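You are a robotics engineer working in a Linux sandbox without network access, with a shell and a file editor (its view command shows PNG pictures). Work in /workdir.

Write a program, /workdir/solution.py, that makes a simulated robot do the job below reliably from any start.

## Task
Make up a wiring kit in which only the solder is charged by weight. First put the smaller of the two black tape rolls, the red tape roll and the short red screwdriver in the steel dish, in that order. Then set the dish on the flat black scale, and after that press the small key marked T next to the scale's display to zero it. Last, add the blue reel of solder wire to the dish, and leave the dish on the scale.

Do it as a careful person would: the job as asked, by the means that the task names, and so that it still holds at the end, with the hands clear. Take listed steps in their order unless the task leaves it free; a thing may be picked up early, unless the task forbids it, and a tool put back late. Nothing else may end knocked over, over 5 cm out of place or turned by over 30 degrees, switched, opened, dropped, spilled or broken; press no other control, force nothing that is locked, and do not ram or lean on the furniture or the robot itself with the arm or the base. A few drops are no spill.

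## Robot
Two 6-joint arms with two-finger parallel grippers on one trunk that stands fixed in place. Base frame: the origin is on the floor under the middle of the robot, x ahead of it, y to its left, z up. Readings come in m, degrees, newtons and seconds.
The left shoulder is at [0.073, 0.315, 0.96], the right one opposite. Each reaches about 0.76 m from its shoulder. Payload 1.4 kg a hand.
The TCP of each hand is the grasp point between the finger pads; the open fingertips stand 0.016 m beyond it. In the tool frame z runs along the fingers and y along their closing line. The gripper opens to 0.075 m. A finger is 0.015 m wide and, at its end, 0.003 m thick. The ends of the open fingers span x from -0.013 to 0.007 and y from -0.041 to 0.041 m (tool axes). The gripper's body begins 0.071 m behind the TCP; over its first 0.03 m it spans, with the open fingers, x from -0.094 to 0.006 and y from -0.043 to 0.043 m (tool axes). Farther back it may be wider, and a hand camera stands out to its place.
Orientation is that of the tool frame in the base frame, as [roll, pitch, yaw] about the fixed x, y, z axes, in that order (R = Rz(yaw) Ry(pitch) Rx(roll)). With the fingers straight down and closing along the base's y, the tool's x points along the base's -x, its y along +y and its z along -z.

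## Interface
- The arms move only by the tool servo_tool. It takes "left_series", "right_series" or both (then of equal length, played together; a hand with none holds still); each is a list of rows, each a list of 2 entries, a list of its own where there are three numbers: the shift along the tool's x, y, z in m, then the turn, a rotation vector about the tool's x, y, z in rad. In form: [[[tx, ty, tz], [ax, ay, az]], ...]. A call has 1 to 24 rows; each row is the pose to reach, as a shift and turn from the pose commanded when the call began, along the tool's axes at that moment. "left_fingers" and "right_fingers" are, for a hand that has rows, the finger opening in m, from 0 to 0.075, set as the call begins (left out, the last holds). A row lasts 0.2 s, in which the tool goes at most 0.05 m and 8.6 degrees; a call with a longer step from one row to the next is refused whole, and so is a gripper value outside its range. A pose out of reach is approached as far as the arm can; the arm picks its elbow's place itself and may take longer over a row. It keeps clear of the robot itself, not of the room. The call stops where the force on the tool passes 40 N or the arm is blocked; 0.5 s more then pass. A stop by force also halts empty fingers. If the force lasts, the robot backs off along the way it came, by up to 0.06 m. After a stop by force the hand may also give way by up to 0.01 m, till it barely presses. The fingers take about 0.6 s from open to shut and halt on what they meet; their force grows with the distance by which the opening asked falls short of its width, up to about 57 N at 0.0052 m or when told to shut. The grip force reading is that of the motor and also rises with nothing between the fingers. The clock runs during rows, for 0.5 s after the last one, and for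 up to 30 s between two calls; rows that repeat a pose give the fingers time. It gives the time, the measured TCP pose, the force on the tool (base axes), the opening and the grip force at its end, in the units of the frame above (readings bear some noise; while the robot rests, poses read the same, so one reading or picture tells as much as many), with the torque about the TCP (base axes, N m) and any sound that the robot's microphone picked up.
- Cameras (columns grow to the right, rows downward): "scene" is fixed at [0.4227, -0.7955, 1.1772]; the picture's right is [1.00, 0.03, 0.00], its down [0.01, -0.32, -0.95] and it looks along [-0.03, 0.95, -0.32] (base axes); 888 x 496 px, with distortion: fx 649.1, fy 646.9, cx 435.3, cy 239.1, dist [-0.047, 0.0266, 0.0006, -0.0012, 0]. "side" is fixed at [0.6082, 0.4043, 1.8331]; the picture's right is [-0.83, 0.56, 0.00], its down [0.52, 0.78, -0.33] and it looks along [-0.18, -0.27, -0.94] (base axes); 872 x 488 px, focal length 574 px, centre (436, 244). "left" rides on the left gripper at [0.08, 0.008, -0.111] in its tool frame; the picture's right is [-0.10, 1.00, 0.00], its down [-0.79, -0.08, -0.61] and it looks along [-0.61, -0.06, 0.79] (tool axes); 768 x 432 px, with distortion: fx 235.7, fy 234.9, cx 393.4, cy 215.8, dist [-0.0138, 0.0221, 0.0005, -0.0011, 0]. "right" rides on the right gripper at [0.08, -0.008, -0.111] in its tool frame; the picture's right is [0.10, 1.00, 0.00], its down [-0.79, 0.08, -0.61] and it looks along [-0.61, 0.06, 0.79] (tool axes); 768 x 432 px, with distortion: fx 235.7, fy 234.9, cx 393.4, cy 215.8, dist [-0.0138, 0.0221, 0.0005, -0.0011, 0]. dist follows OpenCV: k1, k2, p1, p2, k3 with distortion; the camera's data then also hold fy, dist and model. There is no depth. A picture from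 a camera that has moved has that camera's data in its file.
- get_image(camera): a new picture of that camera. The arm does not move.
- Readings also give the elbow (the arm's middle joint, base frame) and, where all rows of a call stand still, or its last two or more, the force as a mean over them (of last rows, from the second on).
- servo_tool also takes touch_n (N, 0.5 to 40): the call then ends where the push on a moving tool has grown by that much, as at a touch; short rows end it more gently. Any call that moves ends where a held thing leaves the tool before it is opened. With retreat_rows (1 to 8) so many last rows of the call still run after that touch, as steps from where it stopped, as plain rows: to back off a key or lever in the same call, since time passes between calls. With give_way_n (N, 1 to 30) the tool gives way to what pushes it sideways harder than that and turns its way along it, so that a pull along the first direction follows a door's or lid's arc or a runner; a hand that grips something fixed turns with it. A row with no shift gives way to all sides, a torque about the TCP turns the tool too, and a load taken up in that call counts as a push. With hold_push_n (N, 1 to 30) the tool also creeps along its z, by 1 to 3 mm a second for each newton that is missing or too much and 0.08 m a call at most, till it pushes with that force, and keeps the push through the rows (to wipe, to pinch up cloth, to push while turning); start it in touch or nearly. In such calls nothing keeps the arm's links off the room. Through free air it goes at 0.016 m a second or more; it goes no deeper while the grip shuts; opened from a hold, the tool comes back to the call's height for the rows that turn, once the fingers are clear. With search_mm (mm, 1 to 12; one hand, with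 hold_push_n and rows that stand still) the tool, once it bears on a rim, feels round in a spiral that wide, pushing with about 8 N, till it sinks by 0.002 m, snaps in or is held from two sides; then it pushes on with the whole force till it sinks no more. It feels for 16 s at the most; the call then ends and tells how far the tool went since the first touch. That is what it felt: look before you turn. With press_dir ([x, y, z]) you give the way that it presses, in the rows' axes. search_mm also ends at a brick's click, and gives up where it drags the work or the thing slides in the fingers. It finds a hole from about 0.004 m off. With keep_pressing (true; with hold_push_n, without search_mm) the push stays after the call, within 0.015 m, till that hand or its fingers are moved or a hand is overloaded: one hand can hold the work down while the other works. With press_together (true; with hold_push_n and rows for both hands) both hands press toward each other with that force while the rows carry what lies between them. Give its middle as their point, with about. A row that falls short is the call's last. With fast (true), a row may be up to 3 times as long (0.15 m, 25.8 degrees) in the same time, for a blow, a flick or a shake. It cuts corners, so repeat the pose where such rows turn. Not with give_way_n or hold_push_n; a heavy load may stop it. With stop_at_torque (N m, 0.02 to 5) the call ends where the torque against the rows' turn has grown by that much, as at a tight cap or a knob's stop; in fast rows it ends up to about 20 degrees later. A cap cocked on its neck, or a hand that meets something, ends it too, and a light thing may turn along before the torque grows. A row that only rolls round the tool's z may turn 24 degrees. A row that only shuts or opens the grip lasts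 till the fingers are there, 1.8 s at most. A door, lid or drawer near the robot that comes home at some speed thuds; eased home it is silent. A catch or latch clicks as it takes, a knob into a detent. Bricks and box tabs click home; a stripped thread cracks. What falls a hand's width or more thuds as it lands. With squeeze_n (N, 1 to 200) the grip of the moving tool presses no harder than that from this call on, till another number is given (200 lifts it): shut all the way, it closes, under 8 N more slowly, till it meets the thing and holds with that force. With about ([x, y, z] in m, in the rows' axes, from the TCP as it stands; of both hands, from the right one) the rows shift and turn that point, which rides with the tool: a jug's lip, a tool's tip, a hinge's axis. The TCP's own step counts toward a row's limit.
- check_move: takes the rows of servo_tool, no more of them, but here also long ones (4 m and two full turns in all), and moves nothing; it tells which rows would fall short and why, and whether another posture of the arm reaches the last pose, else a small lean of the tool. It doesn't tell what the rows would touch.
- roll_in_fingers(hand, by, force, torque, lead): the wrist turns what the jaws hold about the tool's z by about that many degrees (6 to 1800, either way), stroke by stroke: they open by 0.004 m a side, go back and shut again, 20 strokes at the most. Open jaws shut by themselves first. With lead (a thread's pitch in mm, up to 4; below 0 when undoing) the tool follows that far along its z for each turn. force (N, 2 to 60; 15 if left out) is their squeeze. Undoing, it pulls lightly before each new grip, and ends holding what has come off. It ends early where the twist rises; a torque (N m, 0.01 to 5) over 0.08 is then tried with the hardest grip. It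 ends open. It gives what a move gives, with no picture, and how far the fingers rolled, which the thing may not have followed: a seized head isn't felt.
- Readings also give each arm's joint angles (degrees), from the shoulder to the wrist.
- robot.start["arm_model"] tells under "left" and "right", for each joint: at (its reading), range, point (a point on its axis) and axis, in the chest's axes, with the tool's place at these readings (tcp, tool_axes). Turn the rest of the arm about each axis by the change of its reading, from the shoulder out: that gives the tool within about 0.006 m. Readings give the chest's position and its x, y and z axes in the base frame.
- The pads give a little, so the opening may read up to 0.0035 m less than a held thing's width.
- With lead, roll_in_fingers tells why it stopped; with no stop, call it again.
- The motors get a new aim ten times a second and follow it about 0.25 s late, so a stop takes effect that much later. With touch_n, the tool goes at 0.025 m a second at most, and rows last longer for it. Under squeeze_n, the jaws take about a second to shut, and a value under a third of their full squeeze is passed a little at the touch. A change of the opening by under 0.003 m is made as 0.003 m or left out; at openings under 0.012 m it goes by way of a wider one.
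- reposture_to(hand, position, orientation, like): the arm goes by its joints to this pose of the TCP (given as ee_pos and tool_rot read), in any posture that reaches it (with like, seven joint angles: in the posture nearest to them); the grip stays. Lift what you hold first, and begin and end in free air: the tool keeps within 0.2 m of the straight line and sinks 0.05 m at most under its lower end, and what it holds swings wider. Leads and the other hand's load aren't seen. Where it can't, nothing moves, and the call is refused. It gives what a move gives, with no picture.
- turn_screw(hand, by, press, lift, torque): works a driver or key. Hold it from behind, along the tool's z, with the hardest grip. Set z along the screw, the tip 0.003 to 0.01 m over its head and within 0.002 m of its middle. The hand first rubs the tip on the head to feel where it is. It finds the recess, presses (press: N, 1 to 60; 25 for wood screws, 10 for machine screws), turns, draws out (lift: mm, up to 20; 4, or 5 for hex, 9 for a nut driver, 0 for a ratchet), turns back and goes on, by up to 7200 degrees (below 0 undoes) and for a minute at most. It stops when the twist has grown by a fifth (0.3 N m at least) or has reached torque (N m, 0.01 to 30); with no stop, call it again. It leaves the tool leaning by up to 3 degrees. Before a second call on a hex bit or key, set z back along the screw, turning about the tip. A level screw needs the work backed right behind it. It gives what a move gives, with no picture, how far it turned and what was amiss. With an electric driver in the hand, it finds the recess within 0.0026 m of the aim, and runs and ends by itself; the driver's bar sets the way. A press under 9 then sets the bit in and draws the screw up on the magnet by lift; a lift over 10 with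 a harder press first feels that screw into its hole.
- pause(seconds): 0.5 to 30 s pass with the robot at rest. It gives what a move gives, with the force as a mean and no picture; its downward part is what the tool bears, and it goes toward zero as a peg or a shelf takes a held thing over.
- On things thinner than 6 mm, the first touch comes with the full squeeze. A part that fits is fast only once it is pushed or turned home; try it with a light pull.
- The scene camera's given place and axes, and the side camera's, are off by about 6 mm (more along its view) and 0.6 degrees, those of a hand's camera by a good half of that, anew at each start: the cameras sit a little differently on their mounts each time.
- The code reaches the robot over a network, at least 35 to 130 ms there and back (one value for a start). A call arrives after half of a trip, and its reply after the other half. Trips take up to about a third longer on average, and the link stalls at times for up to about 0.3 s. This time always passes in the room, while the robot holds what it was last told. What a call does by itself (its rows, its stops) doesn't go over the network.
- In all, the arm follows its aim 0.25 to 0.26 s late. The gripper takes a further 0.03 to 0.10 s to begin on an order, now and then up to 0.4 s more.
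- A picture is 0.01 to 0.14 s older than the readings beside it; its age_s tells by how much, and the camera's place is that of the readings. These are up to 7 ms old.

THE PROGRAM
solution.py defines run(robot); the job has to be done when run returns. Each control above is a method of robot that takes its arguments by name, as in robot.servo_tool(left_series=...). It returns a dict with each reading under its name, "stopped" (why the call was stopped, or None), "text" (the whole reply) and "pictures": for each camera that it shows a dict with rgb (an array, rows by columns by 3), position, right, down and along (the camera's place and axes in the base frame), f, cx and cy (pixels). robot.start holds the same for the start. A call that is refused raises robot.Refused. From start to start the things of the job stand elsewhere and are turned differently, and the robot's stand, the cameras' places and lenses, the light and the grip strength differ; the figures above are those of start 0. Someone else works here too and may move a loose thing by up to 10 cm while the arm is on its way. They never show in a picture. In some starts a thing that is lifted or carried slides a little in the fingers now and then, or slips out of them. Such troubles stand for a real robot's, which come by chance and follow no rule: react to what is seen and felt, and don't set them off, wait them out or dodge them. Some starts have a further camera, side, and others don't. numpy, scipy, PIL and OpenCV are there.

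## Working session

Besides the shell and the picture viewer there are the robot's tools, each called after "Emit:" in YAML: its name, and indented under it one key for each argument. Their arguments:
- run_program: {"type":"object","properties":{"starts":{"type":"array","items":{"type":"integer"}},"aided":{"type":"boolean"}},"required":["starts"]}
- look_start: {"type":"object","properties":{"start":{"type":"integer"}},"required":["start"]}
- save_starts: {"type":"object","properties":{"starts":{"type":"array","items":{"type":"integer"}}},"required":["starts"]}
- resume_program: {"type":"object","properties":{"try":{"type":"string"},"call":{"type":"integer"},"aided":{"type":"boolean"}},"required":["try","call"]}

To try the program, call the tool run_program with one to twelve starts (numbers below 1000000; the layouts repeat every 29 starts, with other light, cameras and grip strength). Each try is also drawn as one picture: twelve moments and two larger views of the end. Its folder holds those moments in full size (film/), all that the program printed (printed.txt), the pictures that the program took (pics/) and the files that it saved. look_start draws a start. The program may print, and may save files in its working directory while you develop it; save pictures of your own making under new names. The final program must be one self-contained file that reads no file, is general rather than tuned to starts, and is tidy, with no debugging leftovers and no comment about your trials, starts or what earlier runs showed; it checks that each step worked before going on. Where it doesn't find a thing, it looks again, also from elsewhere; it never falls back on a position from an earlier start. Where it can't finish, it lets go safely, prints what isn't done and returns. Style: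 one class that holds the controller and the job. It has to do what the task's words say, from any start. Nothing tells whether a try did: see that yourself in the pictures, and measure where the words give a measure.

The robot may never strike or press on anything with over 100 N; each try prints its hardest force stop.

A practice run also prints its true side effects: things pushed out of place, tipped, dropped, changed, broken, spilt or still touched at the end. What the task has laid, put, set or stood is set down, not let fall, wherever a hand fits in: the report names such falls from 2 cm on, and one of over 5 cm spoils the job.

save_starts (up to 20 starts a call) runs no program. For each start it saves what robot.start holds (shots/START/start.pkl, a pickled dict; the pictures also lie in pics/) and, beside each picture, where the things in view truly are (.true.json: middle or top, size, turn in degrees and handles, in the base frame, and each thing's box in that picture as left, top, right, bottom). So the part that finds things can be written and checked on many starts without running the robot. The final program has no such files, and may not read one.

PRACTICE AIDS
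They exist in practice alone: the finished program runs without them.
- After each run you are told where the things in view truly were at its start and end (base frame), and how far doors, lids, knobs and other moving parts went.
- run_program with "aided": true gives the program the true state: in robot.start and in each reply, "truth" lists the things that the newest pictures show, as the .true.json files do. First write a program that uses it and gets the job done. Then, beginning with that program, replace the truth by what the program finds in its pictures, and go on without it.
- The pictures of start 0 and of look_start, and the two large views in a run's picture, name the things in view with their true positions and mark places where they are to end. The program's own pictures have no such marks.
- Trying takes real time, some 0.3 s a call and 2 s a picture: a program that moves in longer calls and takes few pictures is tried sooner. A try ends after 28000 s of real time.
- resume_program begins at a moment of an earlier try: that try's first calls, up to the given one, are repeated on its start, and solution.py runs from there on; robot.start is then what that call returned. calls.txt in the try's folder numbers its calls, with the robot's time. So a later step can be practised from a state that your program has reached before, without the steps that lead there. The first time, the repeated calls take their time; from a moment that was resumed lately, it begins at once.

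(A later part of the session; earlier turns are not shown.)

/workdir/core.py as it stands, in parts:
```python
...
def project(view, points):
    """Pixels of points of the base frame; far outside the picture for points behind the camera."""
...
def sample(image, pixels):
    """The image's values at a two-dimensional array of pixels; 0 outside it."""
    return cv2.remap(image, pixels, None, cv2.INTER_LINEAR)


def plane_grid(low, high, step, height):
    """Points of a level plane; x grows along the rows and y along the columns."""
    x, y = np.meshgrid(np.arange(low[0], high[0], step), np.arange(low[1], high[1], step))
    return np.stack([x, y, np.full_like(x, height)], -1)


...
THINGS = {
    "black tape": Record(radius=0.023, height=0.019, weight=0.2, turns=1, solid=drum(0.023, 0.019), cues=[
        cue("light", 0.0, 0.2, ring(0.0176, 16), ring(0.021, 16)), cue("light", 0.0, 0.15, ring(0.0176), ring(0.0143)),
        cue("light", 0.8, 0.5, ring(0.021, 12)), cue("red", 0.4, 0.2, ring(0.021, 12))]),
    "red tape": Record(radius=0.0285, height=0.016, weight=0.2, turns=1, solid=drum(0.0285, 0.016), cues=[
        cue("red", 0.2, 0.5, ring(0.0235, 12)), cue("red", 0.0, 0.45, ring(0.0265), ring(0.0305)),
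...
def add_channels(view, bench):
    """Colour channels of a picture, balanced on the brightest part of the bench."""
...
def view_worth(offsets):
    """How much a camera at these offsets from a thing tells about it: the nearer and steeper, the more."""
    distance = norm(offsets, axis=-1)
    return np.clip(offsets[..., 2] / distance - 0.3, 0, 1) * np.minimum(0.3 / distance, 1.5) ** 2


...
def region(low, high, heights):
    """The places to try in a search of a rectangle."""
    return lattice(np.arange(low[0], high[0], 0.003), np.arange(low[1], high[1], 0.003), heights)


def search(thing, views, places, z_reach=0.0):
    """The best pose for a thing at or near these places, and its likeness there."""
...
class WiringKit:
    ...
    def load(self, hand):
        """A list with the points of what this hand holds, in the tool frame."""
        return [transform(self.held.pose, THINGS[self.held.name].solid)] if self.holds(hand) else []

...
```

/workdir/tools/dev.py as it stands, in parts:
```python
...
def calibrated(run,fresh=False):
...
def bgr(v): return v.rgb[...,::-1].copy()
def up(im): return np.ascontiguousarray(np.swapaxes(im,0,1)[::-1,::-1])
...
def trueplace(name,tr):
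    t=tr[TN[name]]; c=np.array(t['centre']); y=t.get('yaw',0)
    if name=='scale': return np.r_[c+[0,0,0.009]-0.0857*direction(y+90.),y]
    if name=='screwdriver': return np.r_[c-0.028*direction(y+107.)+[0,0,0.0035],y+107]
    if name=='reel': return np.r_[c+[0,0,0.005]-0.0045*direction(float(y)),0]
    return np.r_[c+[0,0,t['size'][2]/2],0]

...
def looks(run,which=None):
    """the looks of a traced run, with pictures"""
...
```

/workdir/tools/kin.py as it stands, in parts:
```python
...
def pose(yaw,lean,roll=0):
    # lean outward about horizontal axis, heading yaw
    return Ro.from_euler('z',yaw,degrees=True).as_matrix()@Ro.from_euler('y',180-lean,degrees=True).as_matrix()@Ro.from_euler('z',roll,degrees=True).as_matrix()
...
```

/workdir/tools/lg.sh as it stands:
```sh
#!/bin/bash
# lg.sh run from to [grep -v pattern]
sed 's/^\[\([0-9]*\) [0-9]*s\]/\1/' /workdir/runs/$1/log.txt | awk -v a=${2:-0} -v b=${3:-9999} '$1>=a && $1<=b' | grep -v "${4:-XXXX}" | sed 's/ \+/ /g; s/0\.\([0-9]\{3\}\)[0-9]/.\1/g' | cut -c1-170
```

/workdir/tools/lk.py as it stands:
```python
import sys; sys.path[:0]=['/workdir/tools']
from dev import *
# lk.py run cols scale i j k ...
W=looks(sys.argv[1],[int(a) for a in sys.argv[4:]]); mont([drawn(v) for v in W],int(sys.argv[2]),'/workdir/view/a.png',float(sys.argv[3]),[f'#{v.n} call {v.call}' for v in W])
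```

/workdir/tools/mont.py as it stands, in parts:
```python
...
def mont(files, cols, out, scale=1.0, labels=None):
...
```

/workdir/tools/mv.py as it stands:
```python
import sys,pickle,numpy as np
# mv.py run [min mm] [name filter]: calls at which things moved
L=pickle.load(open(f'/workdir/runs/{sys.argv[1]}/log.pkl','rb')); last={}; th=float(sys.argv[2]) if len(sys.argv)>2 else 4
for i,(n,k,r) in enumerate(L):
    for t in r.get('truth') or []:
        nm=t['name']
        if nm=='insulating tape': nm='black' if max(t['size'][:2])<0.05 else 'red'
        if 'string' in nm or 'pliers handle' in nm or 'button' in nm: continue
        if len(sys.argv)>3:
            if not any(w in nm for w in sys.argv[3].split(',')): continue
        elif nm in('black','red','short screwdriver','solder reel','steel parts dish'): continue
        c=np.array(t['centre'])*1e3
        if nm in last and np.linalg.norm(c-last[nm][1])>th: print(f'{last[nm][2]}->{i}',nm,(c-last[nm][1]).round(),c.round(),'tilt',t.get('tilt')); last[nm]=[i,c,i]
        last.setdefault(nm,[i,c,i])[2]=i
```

View /workdir/view/a.png

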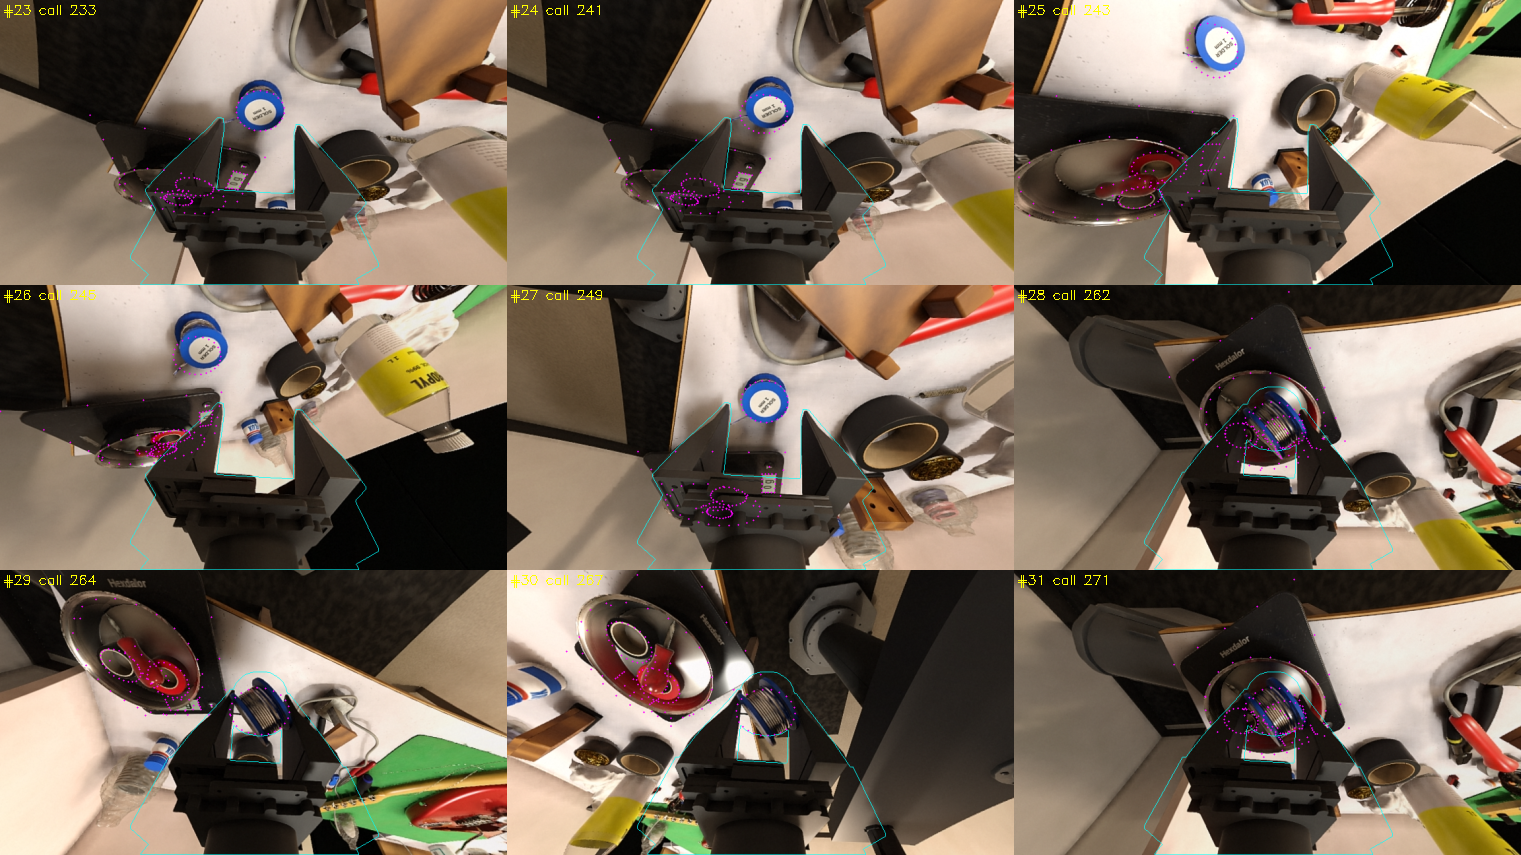

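```bash
cd /workdir; cat > /tmp/v6.py <<'E'
import sys; sys.path[:0]=['/workdir/tools']
from dev import *
ims=[];lab=[]
for run,ids in (('014_start0',[23,25,26,27]),):
  for v in looks(run,ids):
    p=v.poses['reel'] if v.n not in(25,26) else looks(run,[27])[0].poses['reel']
    c=np.int32(project(v,p[None,:3,3])[0]); ims.append(cv2.resize(bgr(v)[max(c[1]-65,0):c[1]+65,c[0]-65:c[0]+65],(390,390),interpolation=cv2.INTER_CUBIC)); lab.append(str(v.n))
print({k:v for k,v in v.truth['solder reel'].items()})
R,k,V=calibrated('runs/009_start1'); p=pickle.load(open('runs/009_start1/found.pkl','rb'))['reel']; tp=trueplace('reel',R.truth); print(R.truth['solder reel'])
for v in V: add_channels(v,k.bench)
p,s=search(THINGS['reel'],V,region(tp[:2]-.04,tp[:2]+.04,[.785]),.003)
V.sort(key=lambda v:-view_worth(v.pose[:3,3]-p[:3,3])*sample(v.clear,project(v,p[None,None,:3,3]))[0,0])
for v in V[:8]:
    g=plane_grid(p[:2,3]-.065,p[:2,3]+.065,.13/390,p[2,3])
    ims.append(up(sample(bgr(v),project(v,g)))[:390,:390]); lab.append(str(((v.pose[:3,3]-p[:3,3])*1e3).round()))
mont(ims,4,'view/a.png',1,lab)
E
python3 /tmp/v6.py
```

```text
{'name': 'solder reel', 'centre': [0.459, 0.019, 0.783], 'size': [0.061, 0.052, 0.046], 'yaw': -105.0, 'tilt': 0, 'foot_top_z': [0.76, 0.806], 'call': 249}Traceback (most recent call last):
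  File "/tmp/v6.py", line 9, in <module>
    R,k,V=calibrated('runs/009_start1'); p=pickle.load(open('runs/009_start1/found.pkl','rb'))['reel']; tp=trueplace('reel',R.truth); print(R.truth['solder reel'])
                                           ~~~~~~~~~~~~~~~~~~~~~~~~~~~~~~~~~~~~~~~~~~~~~~~~~~~^^^^^^^^
TypeError: tuple indices must be integers or slices, not str
```

View /workdir/view/a.png

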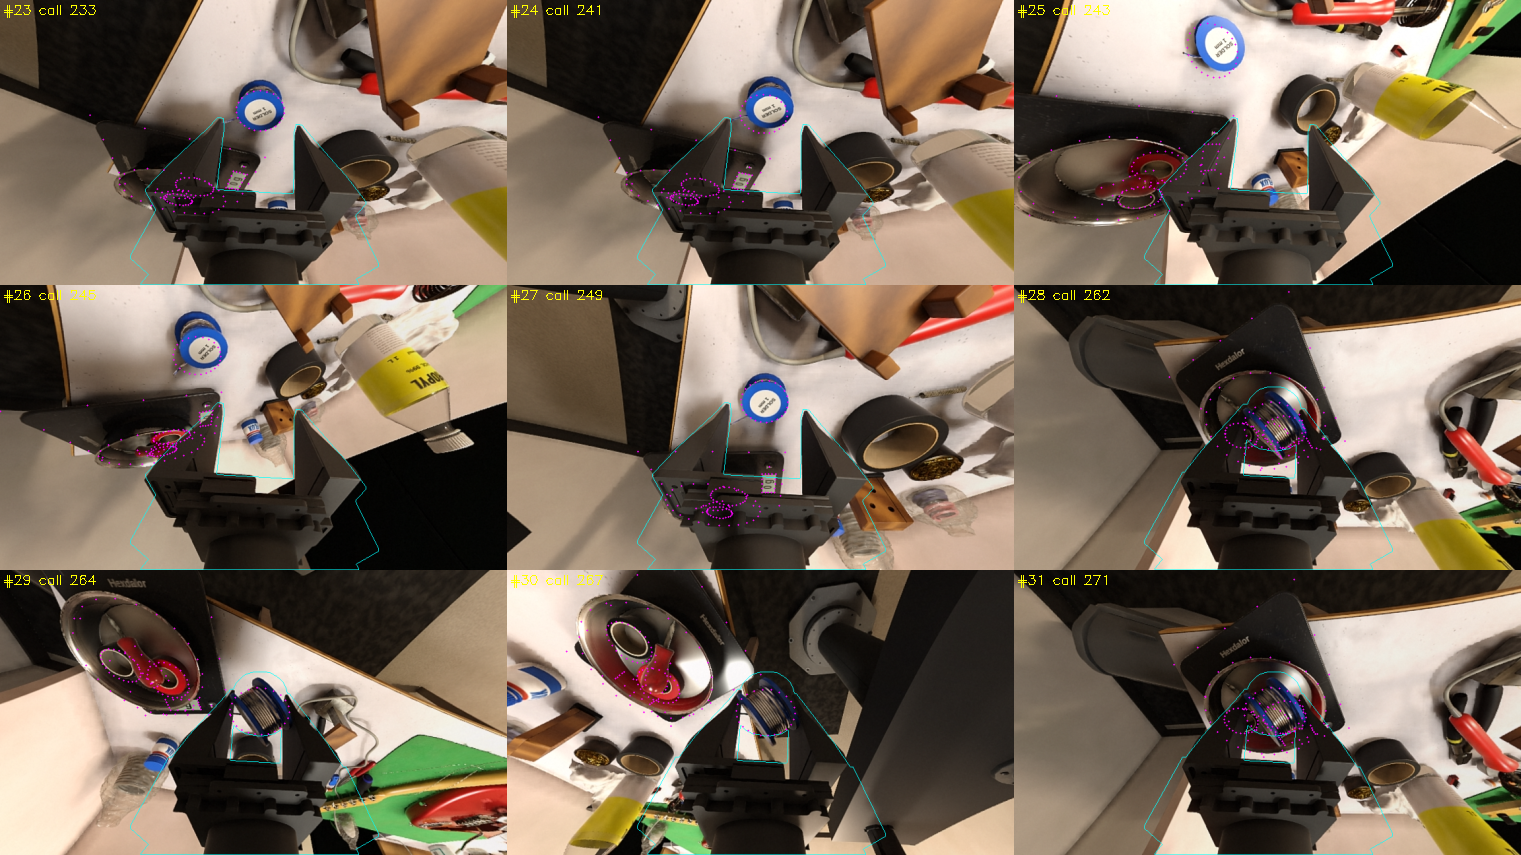

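```bash
cd /workdir; sed -i "s/p=pickle.load(open('runs\/009_start1\/found.pkl','rb'))\['reel'\]; //" /tmp/v6.py; python3 /tmp/v6.py && echo ok
```

```text
{'name': 'solder reel', 'centre': [0.459, 0.019, 0.783], 'size': [0.061, 0.052, 0.046], 'yaw': -105.0, 'tilt': 0, 'foot_top_z': [0.76, 0.806], 'call': 249}
{'name': 'solder reel', 'centre': [0.434, 0.008, 0.783], 'size': [0.061, 0.052, 0.046], 'yaw': 18.0, 'tilt': 0, 'foot_top_z': [0.76, 0.806], 'call': 45}
ok
```

View /workdir/view/a.png

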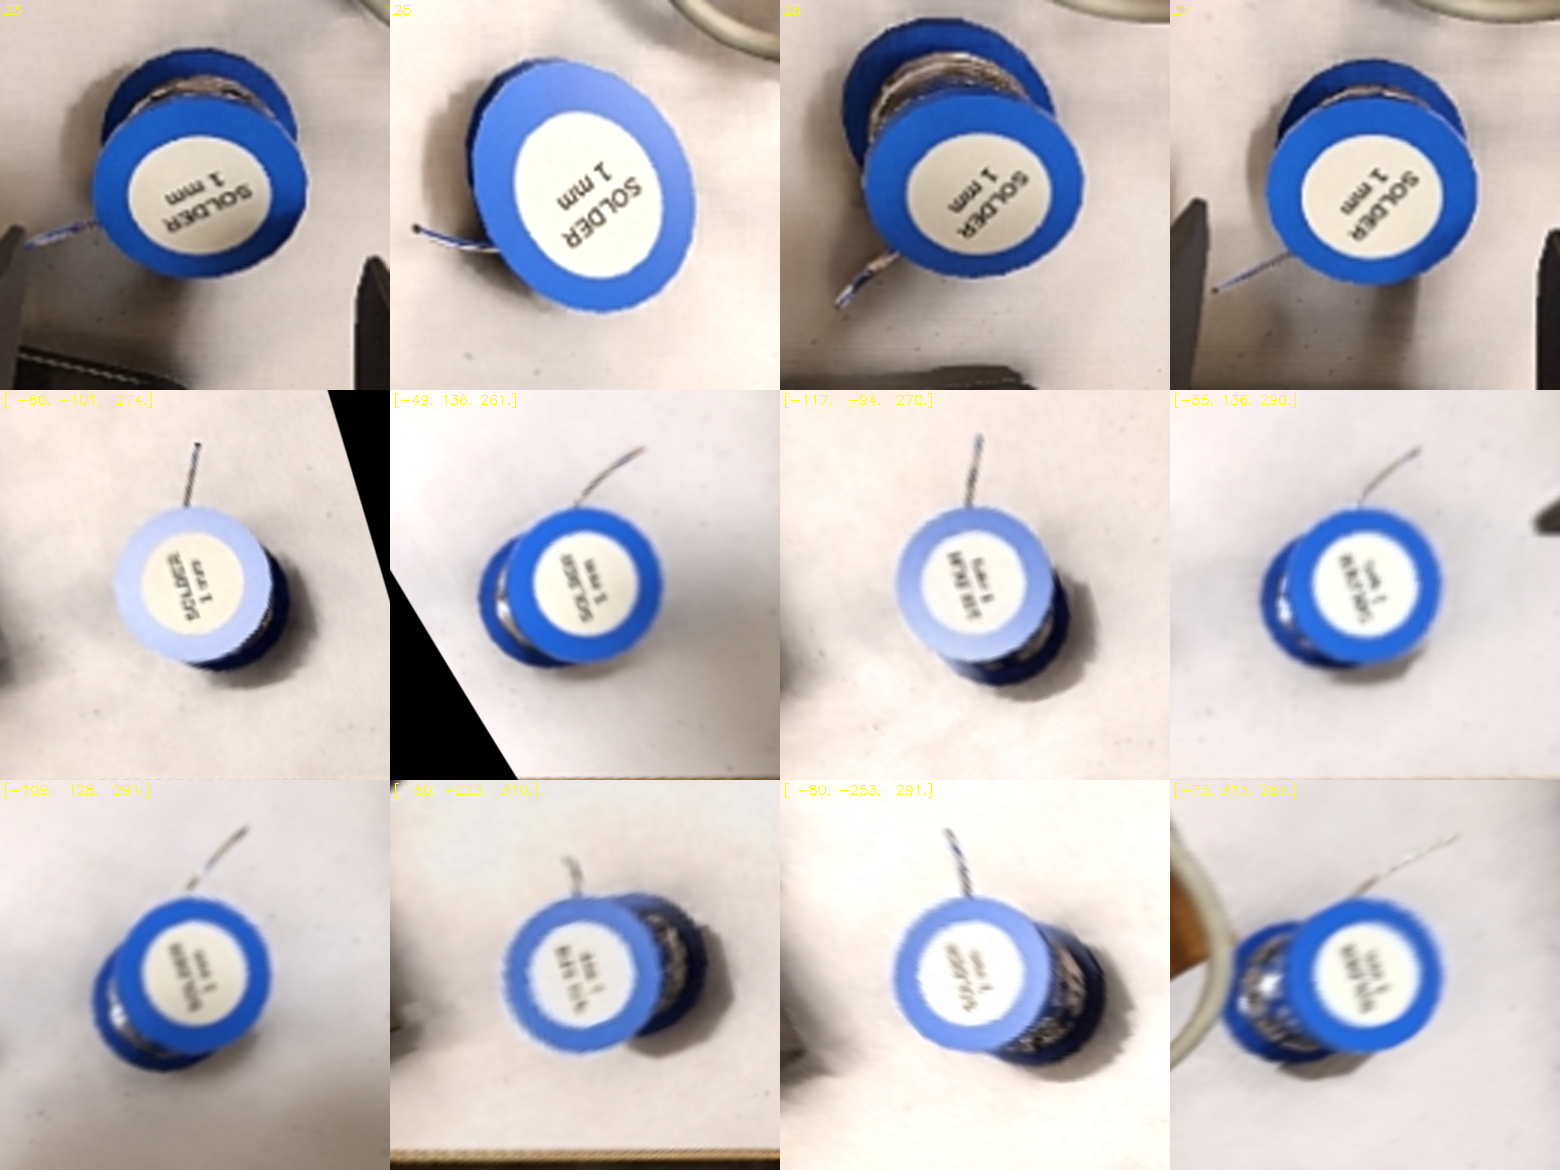

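```bash
cd /workdir; tools/lg.sh 014_start3 116 185 'fingers\|>approach\|>pick\|confirm.*True\|travel\|RAISED\|search dish\|>find\|find left' | cut -c1-125 | head -44; python3 tools/mv.py 014_start3 4 short,dish | tail -n 14;  python3 tools/lk.py 014_start3 3 0.66 8 9 10 11 12 13
```

```text
117 settle left (.642,.205,.789 h15 lean30 tilt5) .002 -> [-0.2 -0.2 -0.1] n=3 lag=[-2.9 -1. -9. ] F=[-6.8, 1.3, 2.2]
120 settle left (.642,.205,.777 h15 lean30 tilt5) -> [-5.7 1. -4.1] n=3 lag=[-11.6 1.1 -21.6] F=[8.1, -0.6, 4.4]
120 lower left (.642,.205,.777 h15 lean30 tilt5) -> .004 
124 plan_release <(6, 4, 4)> -> left (.366,.261,.808 h-48 lean31 tilt5) .036 
127 settle left (.366,.261,.853 h-48 lean31 tilt5) .003 -> [-0.4 -0.3 0. ] n=1 lag=[ 4.6 -1.5 1.4] F=[-3.4, -0.4, -0.9]
128 look left -> #9 s1 q3=129 res=[-0.1 0.3 -0.5 0. 0. 0. ]
128 refine dish [.366,.229,.802 y-0 t-1,-2] 0.62 shift [-0.7 -1.3 0. ]
128 >set_down left (.365,.260,.808 h-48 lean31 tilt5) .036
130 settle left (.365,.260,.834 h-48 lean31 tilt5) .002 -> [1.8 0.1 1.9] n=2 lag=[ 0.9 -2.3 -0.1] F=[2.4, -0.4, -0.5]
131 settle left (.365,.260,.818 h-48 lean31 tilt5) .002 -> [-1.2 -0.1 -1.7] n=1 lag=[-0.4 -2.3 -1.8] F=[-1.5, 0.2, 2.0]
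133 settle left (.365,.260,.806 h-48 lean31 tilt5) -> [-9.1 1.4 -7. ] n=2 lag=[-18.9 1.5 -16.4] F=[-3.1, -1.5, 8.8]
133 lower left (.365,.260,.806 h-48 lean31 tilt5) -> .007 
137 >inspect_dish left <1>
139 look left -> #10 s23 q3=107 res=[ 0.8 0.2 -0.1 -0.1 -0.1 0. ]
142 look left -> #11 s16 q3=98 res=[-0.6 -1.1 0.4 0.1 -0.1 -0.3]
142 search black tape [.398,.217,.793 y0 t0,0] 0.74 views 2
142 search red tape [.365,.261,.791 y0 t0,0] 0.59 views 2
142 search screwdriver [.378,.254,.803 y-48 t0,0] 0.64 views 2
142 >move_dish 
142 plan_pinch -> right (.309,.193,.794 h120 lean11 tilt21) .024 
147 settle right (.309,.193,.839 h120 lean11 tilt21) .003 -> [0.5 0.4 1. ] n=1 lag=[ 2.4 -0.4 -5.6] F=[-5.1, -10.8, 0.4]
148 look right -> #12 s1 q3=63 res=[-1.3 0.1 -1.1 -0.1 0.1 0.1]
148 refine dish [.368,.230,.802 y-0 t-1,-2] 0.68 shift [ 0.7 -0.6 0. ]
153 settle right (.310,.193,.822 h120 lean11 tilt21) .002 -> [-0.2 -1.9 -0.7] n=5 lag=[ 0.9 -11.7 -13. ] F=[-0.1, 2.9, 2.6]
154 settle right (.310,.193,.806 h120 lean11 tilt21) .002 -> [ -0.1 -1.7 -15.4] n=1 lag=[ 0.8 -13.4 -28.4] F=[-4.8, -6.5, 6.6
154 settle right (.310,.193,.794 h120 lean11 tilt21) -> [ -0.1 -1.7 -27.4] n=0 lag=[ 0.8 -13.4 -28.4] F=[-4.8, -6.5, 6.6]
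154 lower right (.310,.193,.794 h120 lean11 tilt21) -> .027 
154 >recover 
156 >move_dish 
156 plan_pinch -> right (.310,.193,.794 h120 lean11 tilt21) .024 
160 settle right (.310,.193,.839 h120 lean11 tilt21) .003 -> [ 0.7 -0.5 1.4] n=2 lag=[ 1.1 0.2 -2.5] F=[-2.3, -6.2, 0.5]
161 look right -> #13 s1 q3=63 res=[-1. 0.4 -0.2 0. 0.1 0.1]
161 refine dish [.368,.232,.802 y-0 t-1,-2] 0.69 shift [0.7 1.9 0. ]
163 settle right (.310,.194,.822 h120 lean11 tilt21) .002 -> [-0.4 -1. -1.8] n=2 lag=[ 0.4 -3.9 -11.3] F=[0.8, 4.0, 3.3]
164 settle right (.310,.194,.806 h120 lean11 tilt21) .002 -> [ 6.5 0.7 -9.5] n=1 lag=[ 6.9 -3.2 -20.8] F=[-1.2, 1.0, 5.8]
164 settle right (.310,.194,.794 h120 lean11 tilt21) -> [ 6.5 0.7 -21.5] n=0 lag=[ 6.9 -3.2 -20.8] F=[-1.2, 1.0, 5.8]
164 lower right (.310,.194,.794 h120 lean11 tilt21) -> .021 
164 >recover 
166 >move_dish 
166 plan_pinch -> right (.310,.194,.794 h120 lean11 tilt21) .024 
169 settle right (.310,.194,.839 h120 lean11 tilt21) .003 -> [0.5 0.1 0.3] n=1 lag=[ 1.5 -2.8 -5.9] F=[-2.5, -4.2, 0.4]
170 look right -> #14 s1 q3=63 res=[-0.2 0.1 -0.1 0. 0. 0. ]
170 refine dish [.370,.231,.802 y-0 t-1,-2] 0.71 shift [ 2.4 -0.1 0. ]
172 settle right (.312,.194,.822 h120 lean11 tilt21) .002 -> [ 0.6 -0.9 -1.5] n=2 lag=[ 2.5 -4.4 -10. ] F=[-1.7, -2.8, 2.3]
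163->164 short screwdriver [-7. -2.  3.] [360. 178. 797.] tilt 112
164->165 steel parts dish [ 5.  2. -7.] [374. 227. 783.] tilt 2
164->165 short screwdriver [ 9.  5. -3.] [369. 183. 794.] tilt 103
173->174 steel parts dish [-3. -2.  5.] [371. 225. 788.] tilt 11
173->174 short screwdriver [-5. -3.  1.] [364. 180. 795.] tilt 108
174->175 steel parts dish [ 4.  2. -5.] [375. 227. 783.] tilt 2
174->175 short screwdriver [ 5.  3. -1.] [369. 183. 794.] tilt 103
195->196 short screwdriver [  6.   8. -10.] [375. 191. 784.] tilt 83
224->225 steel parts dish [-2. -2.  4.] [373. 225. 787.] tilt 9
224->225 short screwdriver [-3. -2.  4.] [372. 189. 788.] tilt 90
225->226 steel parts dish [ 4.  2. -4.] [377. 227. 783.] tilt 2
225->226 short screwdriver [ 3.  2. -4.] [375. 191. 784.] tilt 83
232->233 short screwdriver [ 3. -2.  9.] [378. 189. 793.] tilt 103
234->235 short screwdriver [5. 1. 0.] [383. 190. 793.] tilt 103
```

View /workdir/view/a.png

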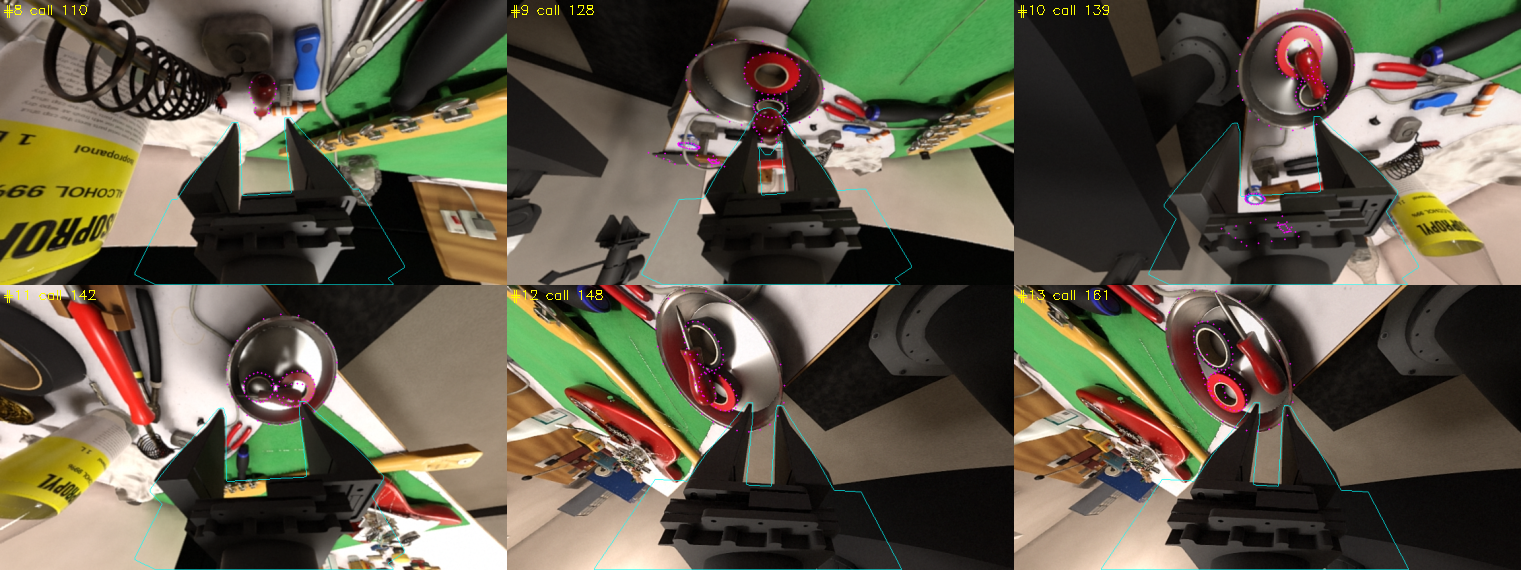

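```bash
cd /workdir; ls; wc -l src/*.py; cat src/0_head.py src/a_geometry.py
```

```text
build.py
core.py
exp
pics
runs
shots
solution.py
src
start0
tools
view
   47 src/0_head.py
  145 src/a_geometry.py
  139 src/b_camera.py
  211 src/c_things.py
  186 src/f_motion.py
  164 src/g_plan.py
  245 src/h_job.py
 1137 total
"""Make up a wiring kit: fill the dish, set it on the scale, zero the scale, add the solder."""
from functools import partial
from types import SimpleNamespace as Record

import cv2
import numpy as np
from numpy.linalg import norm
from scipy import ndimage, sparse
from scipy.spatial import KDTree
from scipy.spatial.distance import cdist
from scipy.spatial.transform import Rotation

# The robot. Lengths are in metres.
SIDES = {"left": 1, "right": -1}
JOINTS = [0, 1, 3, 4, 5, 6]                     # the readings' third angle belongs to no joint
STRAIGHT_ELBOW = np.radians(14)
STIFFNESS = np.array([80, 80, 80, 10, 10, 10])  # of the joints, in N m per radian
OPEN = 0.075
FINGERTIPS = np.array([[0.006, -0.039, 0.016], [0.006, 0.039, 0.016]])      # as the hand's camera sees them, open
FINGER = [(0.016, -0.004, 0.003), (-0.004, -0.02, 0.008), (-0.035, -0.046, 0.017), (-0.047, -0.085, 0.02),
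          (-0.066, -0.094, 0.024)]              # sections in the tool frame: z, far side's x, thickness
FINGER_BACK = 0.006                             # x of the straight side, which faces the camera
PAD = np.array([-0.002, 0.0, 0.009])            # the point between the pads that is set on a thing's axis
UP = np.array([0.0, 0.0, 1.0])

# Expected spreads: joint offsets, joint sag, shift and turn of the camera on its mount; one pose; one ray.
ERROR_SPREAD = np.r_[np.radians([2.5] * 6 + [8] * 6), [0.004] * 3, np.radians([0.4] * 3)]
POSE_SPREAD = np.r_[[0.001] * 3, np.radians([0.15] * 3)]
RAY_NOISE = 0.0017

# Poses of the tools above all clutter: x, y, z, heading, lean, tilt.
PARKED = {"left": (0.24, 0.47, 1.0, 30, 0, 0), "right": (0.24, -0.47, 1.0, -30, 0, 0)}
SURVEY = {"left": [(0.38, 0.44, 0.97, 0, 3, 0), (0.49, 0.40, 0.99, -65, 2, -20), (0.40, 0.30, 0.97, -75, 0, -6),
                   (0.45, 0.30, 0.97, -5, 10, 0), (0.57, 0.30, 1.01, -75, 0, -30), (0.55, 0.27, 1.01, 70, 0, 28),
                   (0.41, 0.22, 0.97, 50, 0, 8), (0.42, 0.12, 0.98, -10, 14, -10), (0.44, 0.04, 0.98, -50, 26, 0),
                   (0.36, 0.06, 0.97, -90, 5, -4)],
          "right": [(0.38, -0.36, 0.98, 15, 2, 0), (0.42, -0.28, 0.99, 70, 0, 12), (0.44, -0.22, 0.98, 0, 10, -6),
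                    (0.40, -0.20, 0.97, -55, 0, -6), (0.50, -0.10, 1.01, -45, 8, -26), (0.52, -0.12, 1.01, 85, 10, 26),
                    (0.40, -0.04, 0.97, 10, 14, -8), (0.42, 0.06, 0.98, 50, 32, 0), (0.36, 0.0, 0.97, 100, 8, 12)]}
WORKSPACE = ((0.26, -0.48), (0.86, 0.56))       # corners of the area that is searched and mapped
HOVER = 0.045                                   # above its goal, where a hand takes a last look
TRIES = 4
MISHAPS = 10                                    # so many, and the job is given up
NOMINAL_BENCH = 0.76                            # first guess of its height, measured in the survey



# ---------------------------------------------------------------- geometry

def unit(v):
    return v / np.maximum(norm(v, axis=-1, keepdims=True), 1e-12)


def skew(v):
    return np.cross(np.eye(3), v[..., None, :])


def make_pose(rotation, position):
    """4 x 4 poses from rotation matrices and positions; both may be stacks."""
    position = np.asarray(position, float)
    pose = np.zeros(np.broadcast_shapes(rotation.shape[:-2], position.shape[:-1]) + (4, 4))
    pose[..., :3, :3], pose[..., :3, 3], pose[..., 3, 3] = rotation, position, 1
    return pose


def tool_pose(position, heading, lean=0, tilt=0):
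    """Fingers down, their tips leaning out along the heading and tilted across it (degrees)."""
    angles = np.stack(np.broadcast_arrays(heading, -np.asarray(tilt), 180 - np.asarray(lean)), -1)
    rotation = Rotation.from_euler("ZXY", angles.reshape(-1, 3), degrees=True).as_matrix()
    return make_pose(rotation.reshape(angles.shape + (3,)), position)


def level_pose(position, turn=0):
    return tool_pose(position, turn, lean=180)


def shifted(pose, shift):
    return make_pose(pose[..., :3, :3], pose[..., :3, 3] + shift)


def difference(pose, other):
    """Shift and turn (base axes) that lead from other to pose."""
    turn = pose[..., :3, :3] @ np.swapaxes(other[..., :3, :3], -1, -2)
    turn = Rotation.from_matrix(turn.reshape(-1, 3, 3)).as_rotvec().reshape(turn.shape[:-1])
    return np.concatenate([pose[..., :3, 3] - other[..., :3, 3], turn], -1)


def nudged(pose, step):
    """The pose after a shift and turn as difference() gives them."""
    turn = Rotation.from_rotvec(step[..., 3:].reshape(-1, 3)).as_matrix()
    turn = turn.reshape(step.shape[:-1] + (3, 3))
    return make_pose(turn @ pose[..., :3, :3], pose[..., :3, 3] + step[..., :3])


def blend(start, end, share):
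    return nudged(start, share * difference(end, start))


def transform(pose, points):
    return points @ np.swapaxes(pose[..., :3, :3], -1, -2) + pose[..., None, :3, 3]


def direction(degrees):
    angle = np.radians(degrees)
    return np.stack([np.cos(angle), np.sin(angle), np.zeros_like(angle)], -1)


def bearing(vector):
    return np.degrees(np.arctan2(vector[..., 1], vector[..., 0]))


def wrapped(degrees):
    return (degrees + 180) % 360 - 180


def lattice(*axes):
    """All combinations of the values, one row each."""
    return np.stack(np.meshgrid(*axes, indexing="ij"), -1).reshape(-1, len(axes)).astype(float)


# -------------------------------------------------------------- kinematics

def read_arm(model, chest):
    """The six real joints of an arm as twists in the base frame."""
    points = transform(chest, np.array(model["point"])[JOINTS])
    axes = unit(np.array(model["axis"])[JOINTS] @ chest[:3, :3].T)
    twists = np.zeros((6, 4, 4))
    twists[:, :3, :3], twists[:, :3, 3] = skew(axes), np.cross(points, axes)
    tool = make_pose(Rotation.from_matrix(np.transpose(model["tool_axes"])).as_matrix(), model["tcp"])
    limits = np.radians(model["range"])[JOINTS]
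    limits[2, 0] = STRAIGHT_ELBOW
    return Record(points=points, axes=axes, twists=twists, tool=chest @ tool, limits=limits,
                  zero=np.radians(model["at"])[JOINTS])


def forward(arm, angles):
    """Tool pose, joint axes and joint points at these angles."""
    pose = np.broadcast_to(np.eye(4), angles.shape[:-1] + (4, 4))
    axes, points = [], []
    for joint, twist in enumerate(arm.twists):
        axes.append(pose[..., :3, :3] @ arm.axes[joint])
        points.append(pose[..., :3, :3] @ arm.points[joint] + pose[..., :3, 3])
        turn = (angles[..., joint] - arm.zero[joint])[..., None, None]
        pose = pose @ (np.eye(4) + np.sin(turn) * twist + (1 - np.cos(turn)) * twist @ twist)
    return pose @ arm.tool, np.stack(axes, -2), np.stack(points, -2)


def inverse(arm, poses):
    """Joint angles for the poses, and the degrees left to the nearest limit (below 0: out of reach)."""
    angles = np.zeros(poses.shape[:-2] + (6,)) + np.radians([0, 40, 80, 40, 90, 0])
    azimuth = bearing(poses[..., :3, 3] - arm.points[0])
    angles[..., 0] = np.radians(azimuth) * arm.axes[0, 2]
    angles[..., 5] = np.radians(wrapped(azimuth + 90 - bearing(poses[..., :3, 1]))) * (arm.axes[5] @ arm.tool[:3, 2])
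    for _ in range(12):
        pose, axes, points = forward(arm, angles)
        error = difference(poses, pose) * [1, 1, 1, 0.2, 0.2, 0.2]
        rows = np.concatenate([np.cross(axes, pose[..., None, :3, 3] - points), 0.2 * axes], -1)
        step = np.linalg.solve(rows @ np.swapaxes(rows, -1, -2) + 1e-5 * np.eye(6), rows @ error[..., None])[..., 0]
        step /= np.maximum(1, np.abs(step).max(-1, keepdims=True) / 0.5)
        angles = np.clip(angles + step, *arm.limits.T)
    margin = np.degrees(np.minimum(angles - arm.limits[:, 0], arm.limits[:, 1] - angles).min(-1))
    miss = norm(error, axis=-1)
    return angles, np.where(miss < 0.001, margin, -1000 * miss)


def joint_errors(arm, angles, errors):
    """How far the joints truly stand from their readings: an offset each, and sag under the arm's weight."""
    pose, axes, points = forward(arm, angles)
    forearm = 0.3 * points[..., 2, :] + 0.7 * points[..., 3, :]
    hand = 0.6 * points[..., 5, :] + 0.4 * pose[..., :3, 3]
    levers = np.stack([forearm] * 3 + [hand] * 3, -2) - points
    return errors[:6] + errors[6:12] * np.cross(axes, levers)[..., 2]


def load_sag(arm, angles, load):
    """How far the joints give under a load that rides with the tool."""
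    pose, axes, points = forward(arm, angles)
    levers = (pose @ load.pose)[..., None, :3, 3] - points
    return -load.weight * np.cross(axes, levers)[..., 2] / STIFFNESS


def true_tool(arm, angles, reading, errors):
    """Where the tool truly is when it reads so."""
    actual = forward(arm, angles + joint_errors(arm, angles, errors))[0]
    return actual @ np.linalg.inv(forward(arm, angles)[0]) @ reading


def true_camera(arm, view, errors):
    mount = nudged(view.mount, errors[12:])
    return true_tool(arm, view.angles, view.reading, errors) @ mount
```

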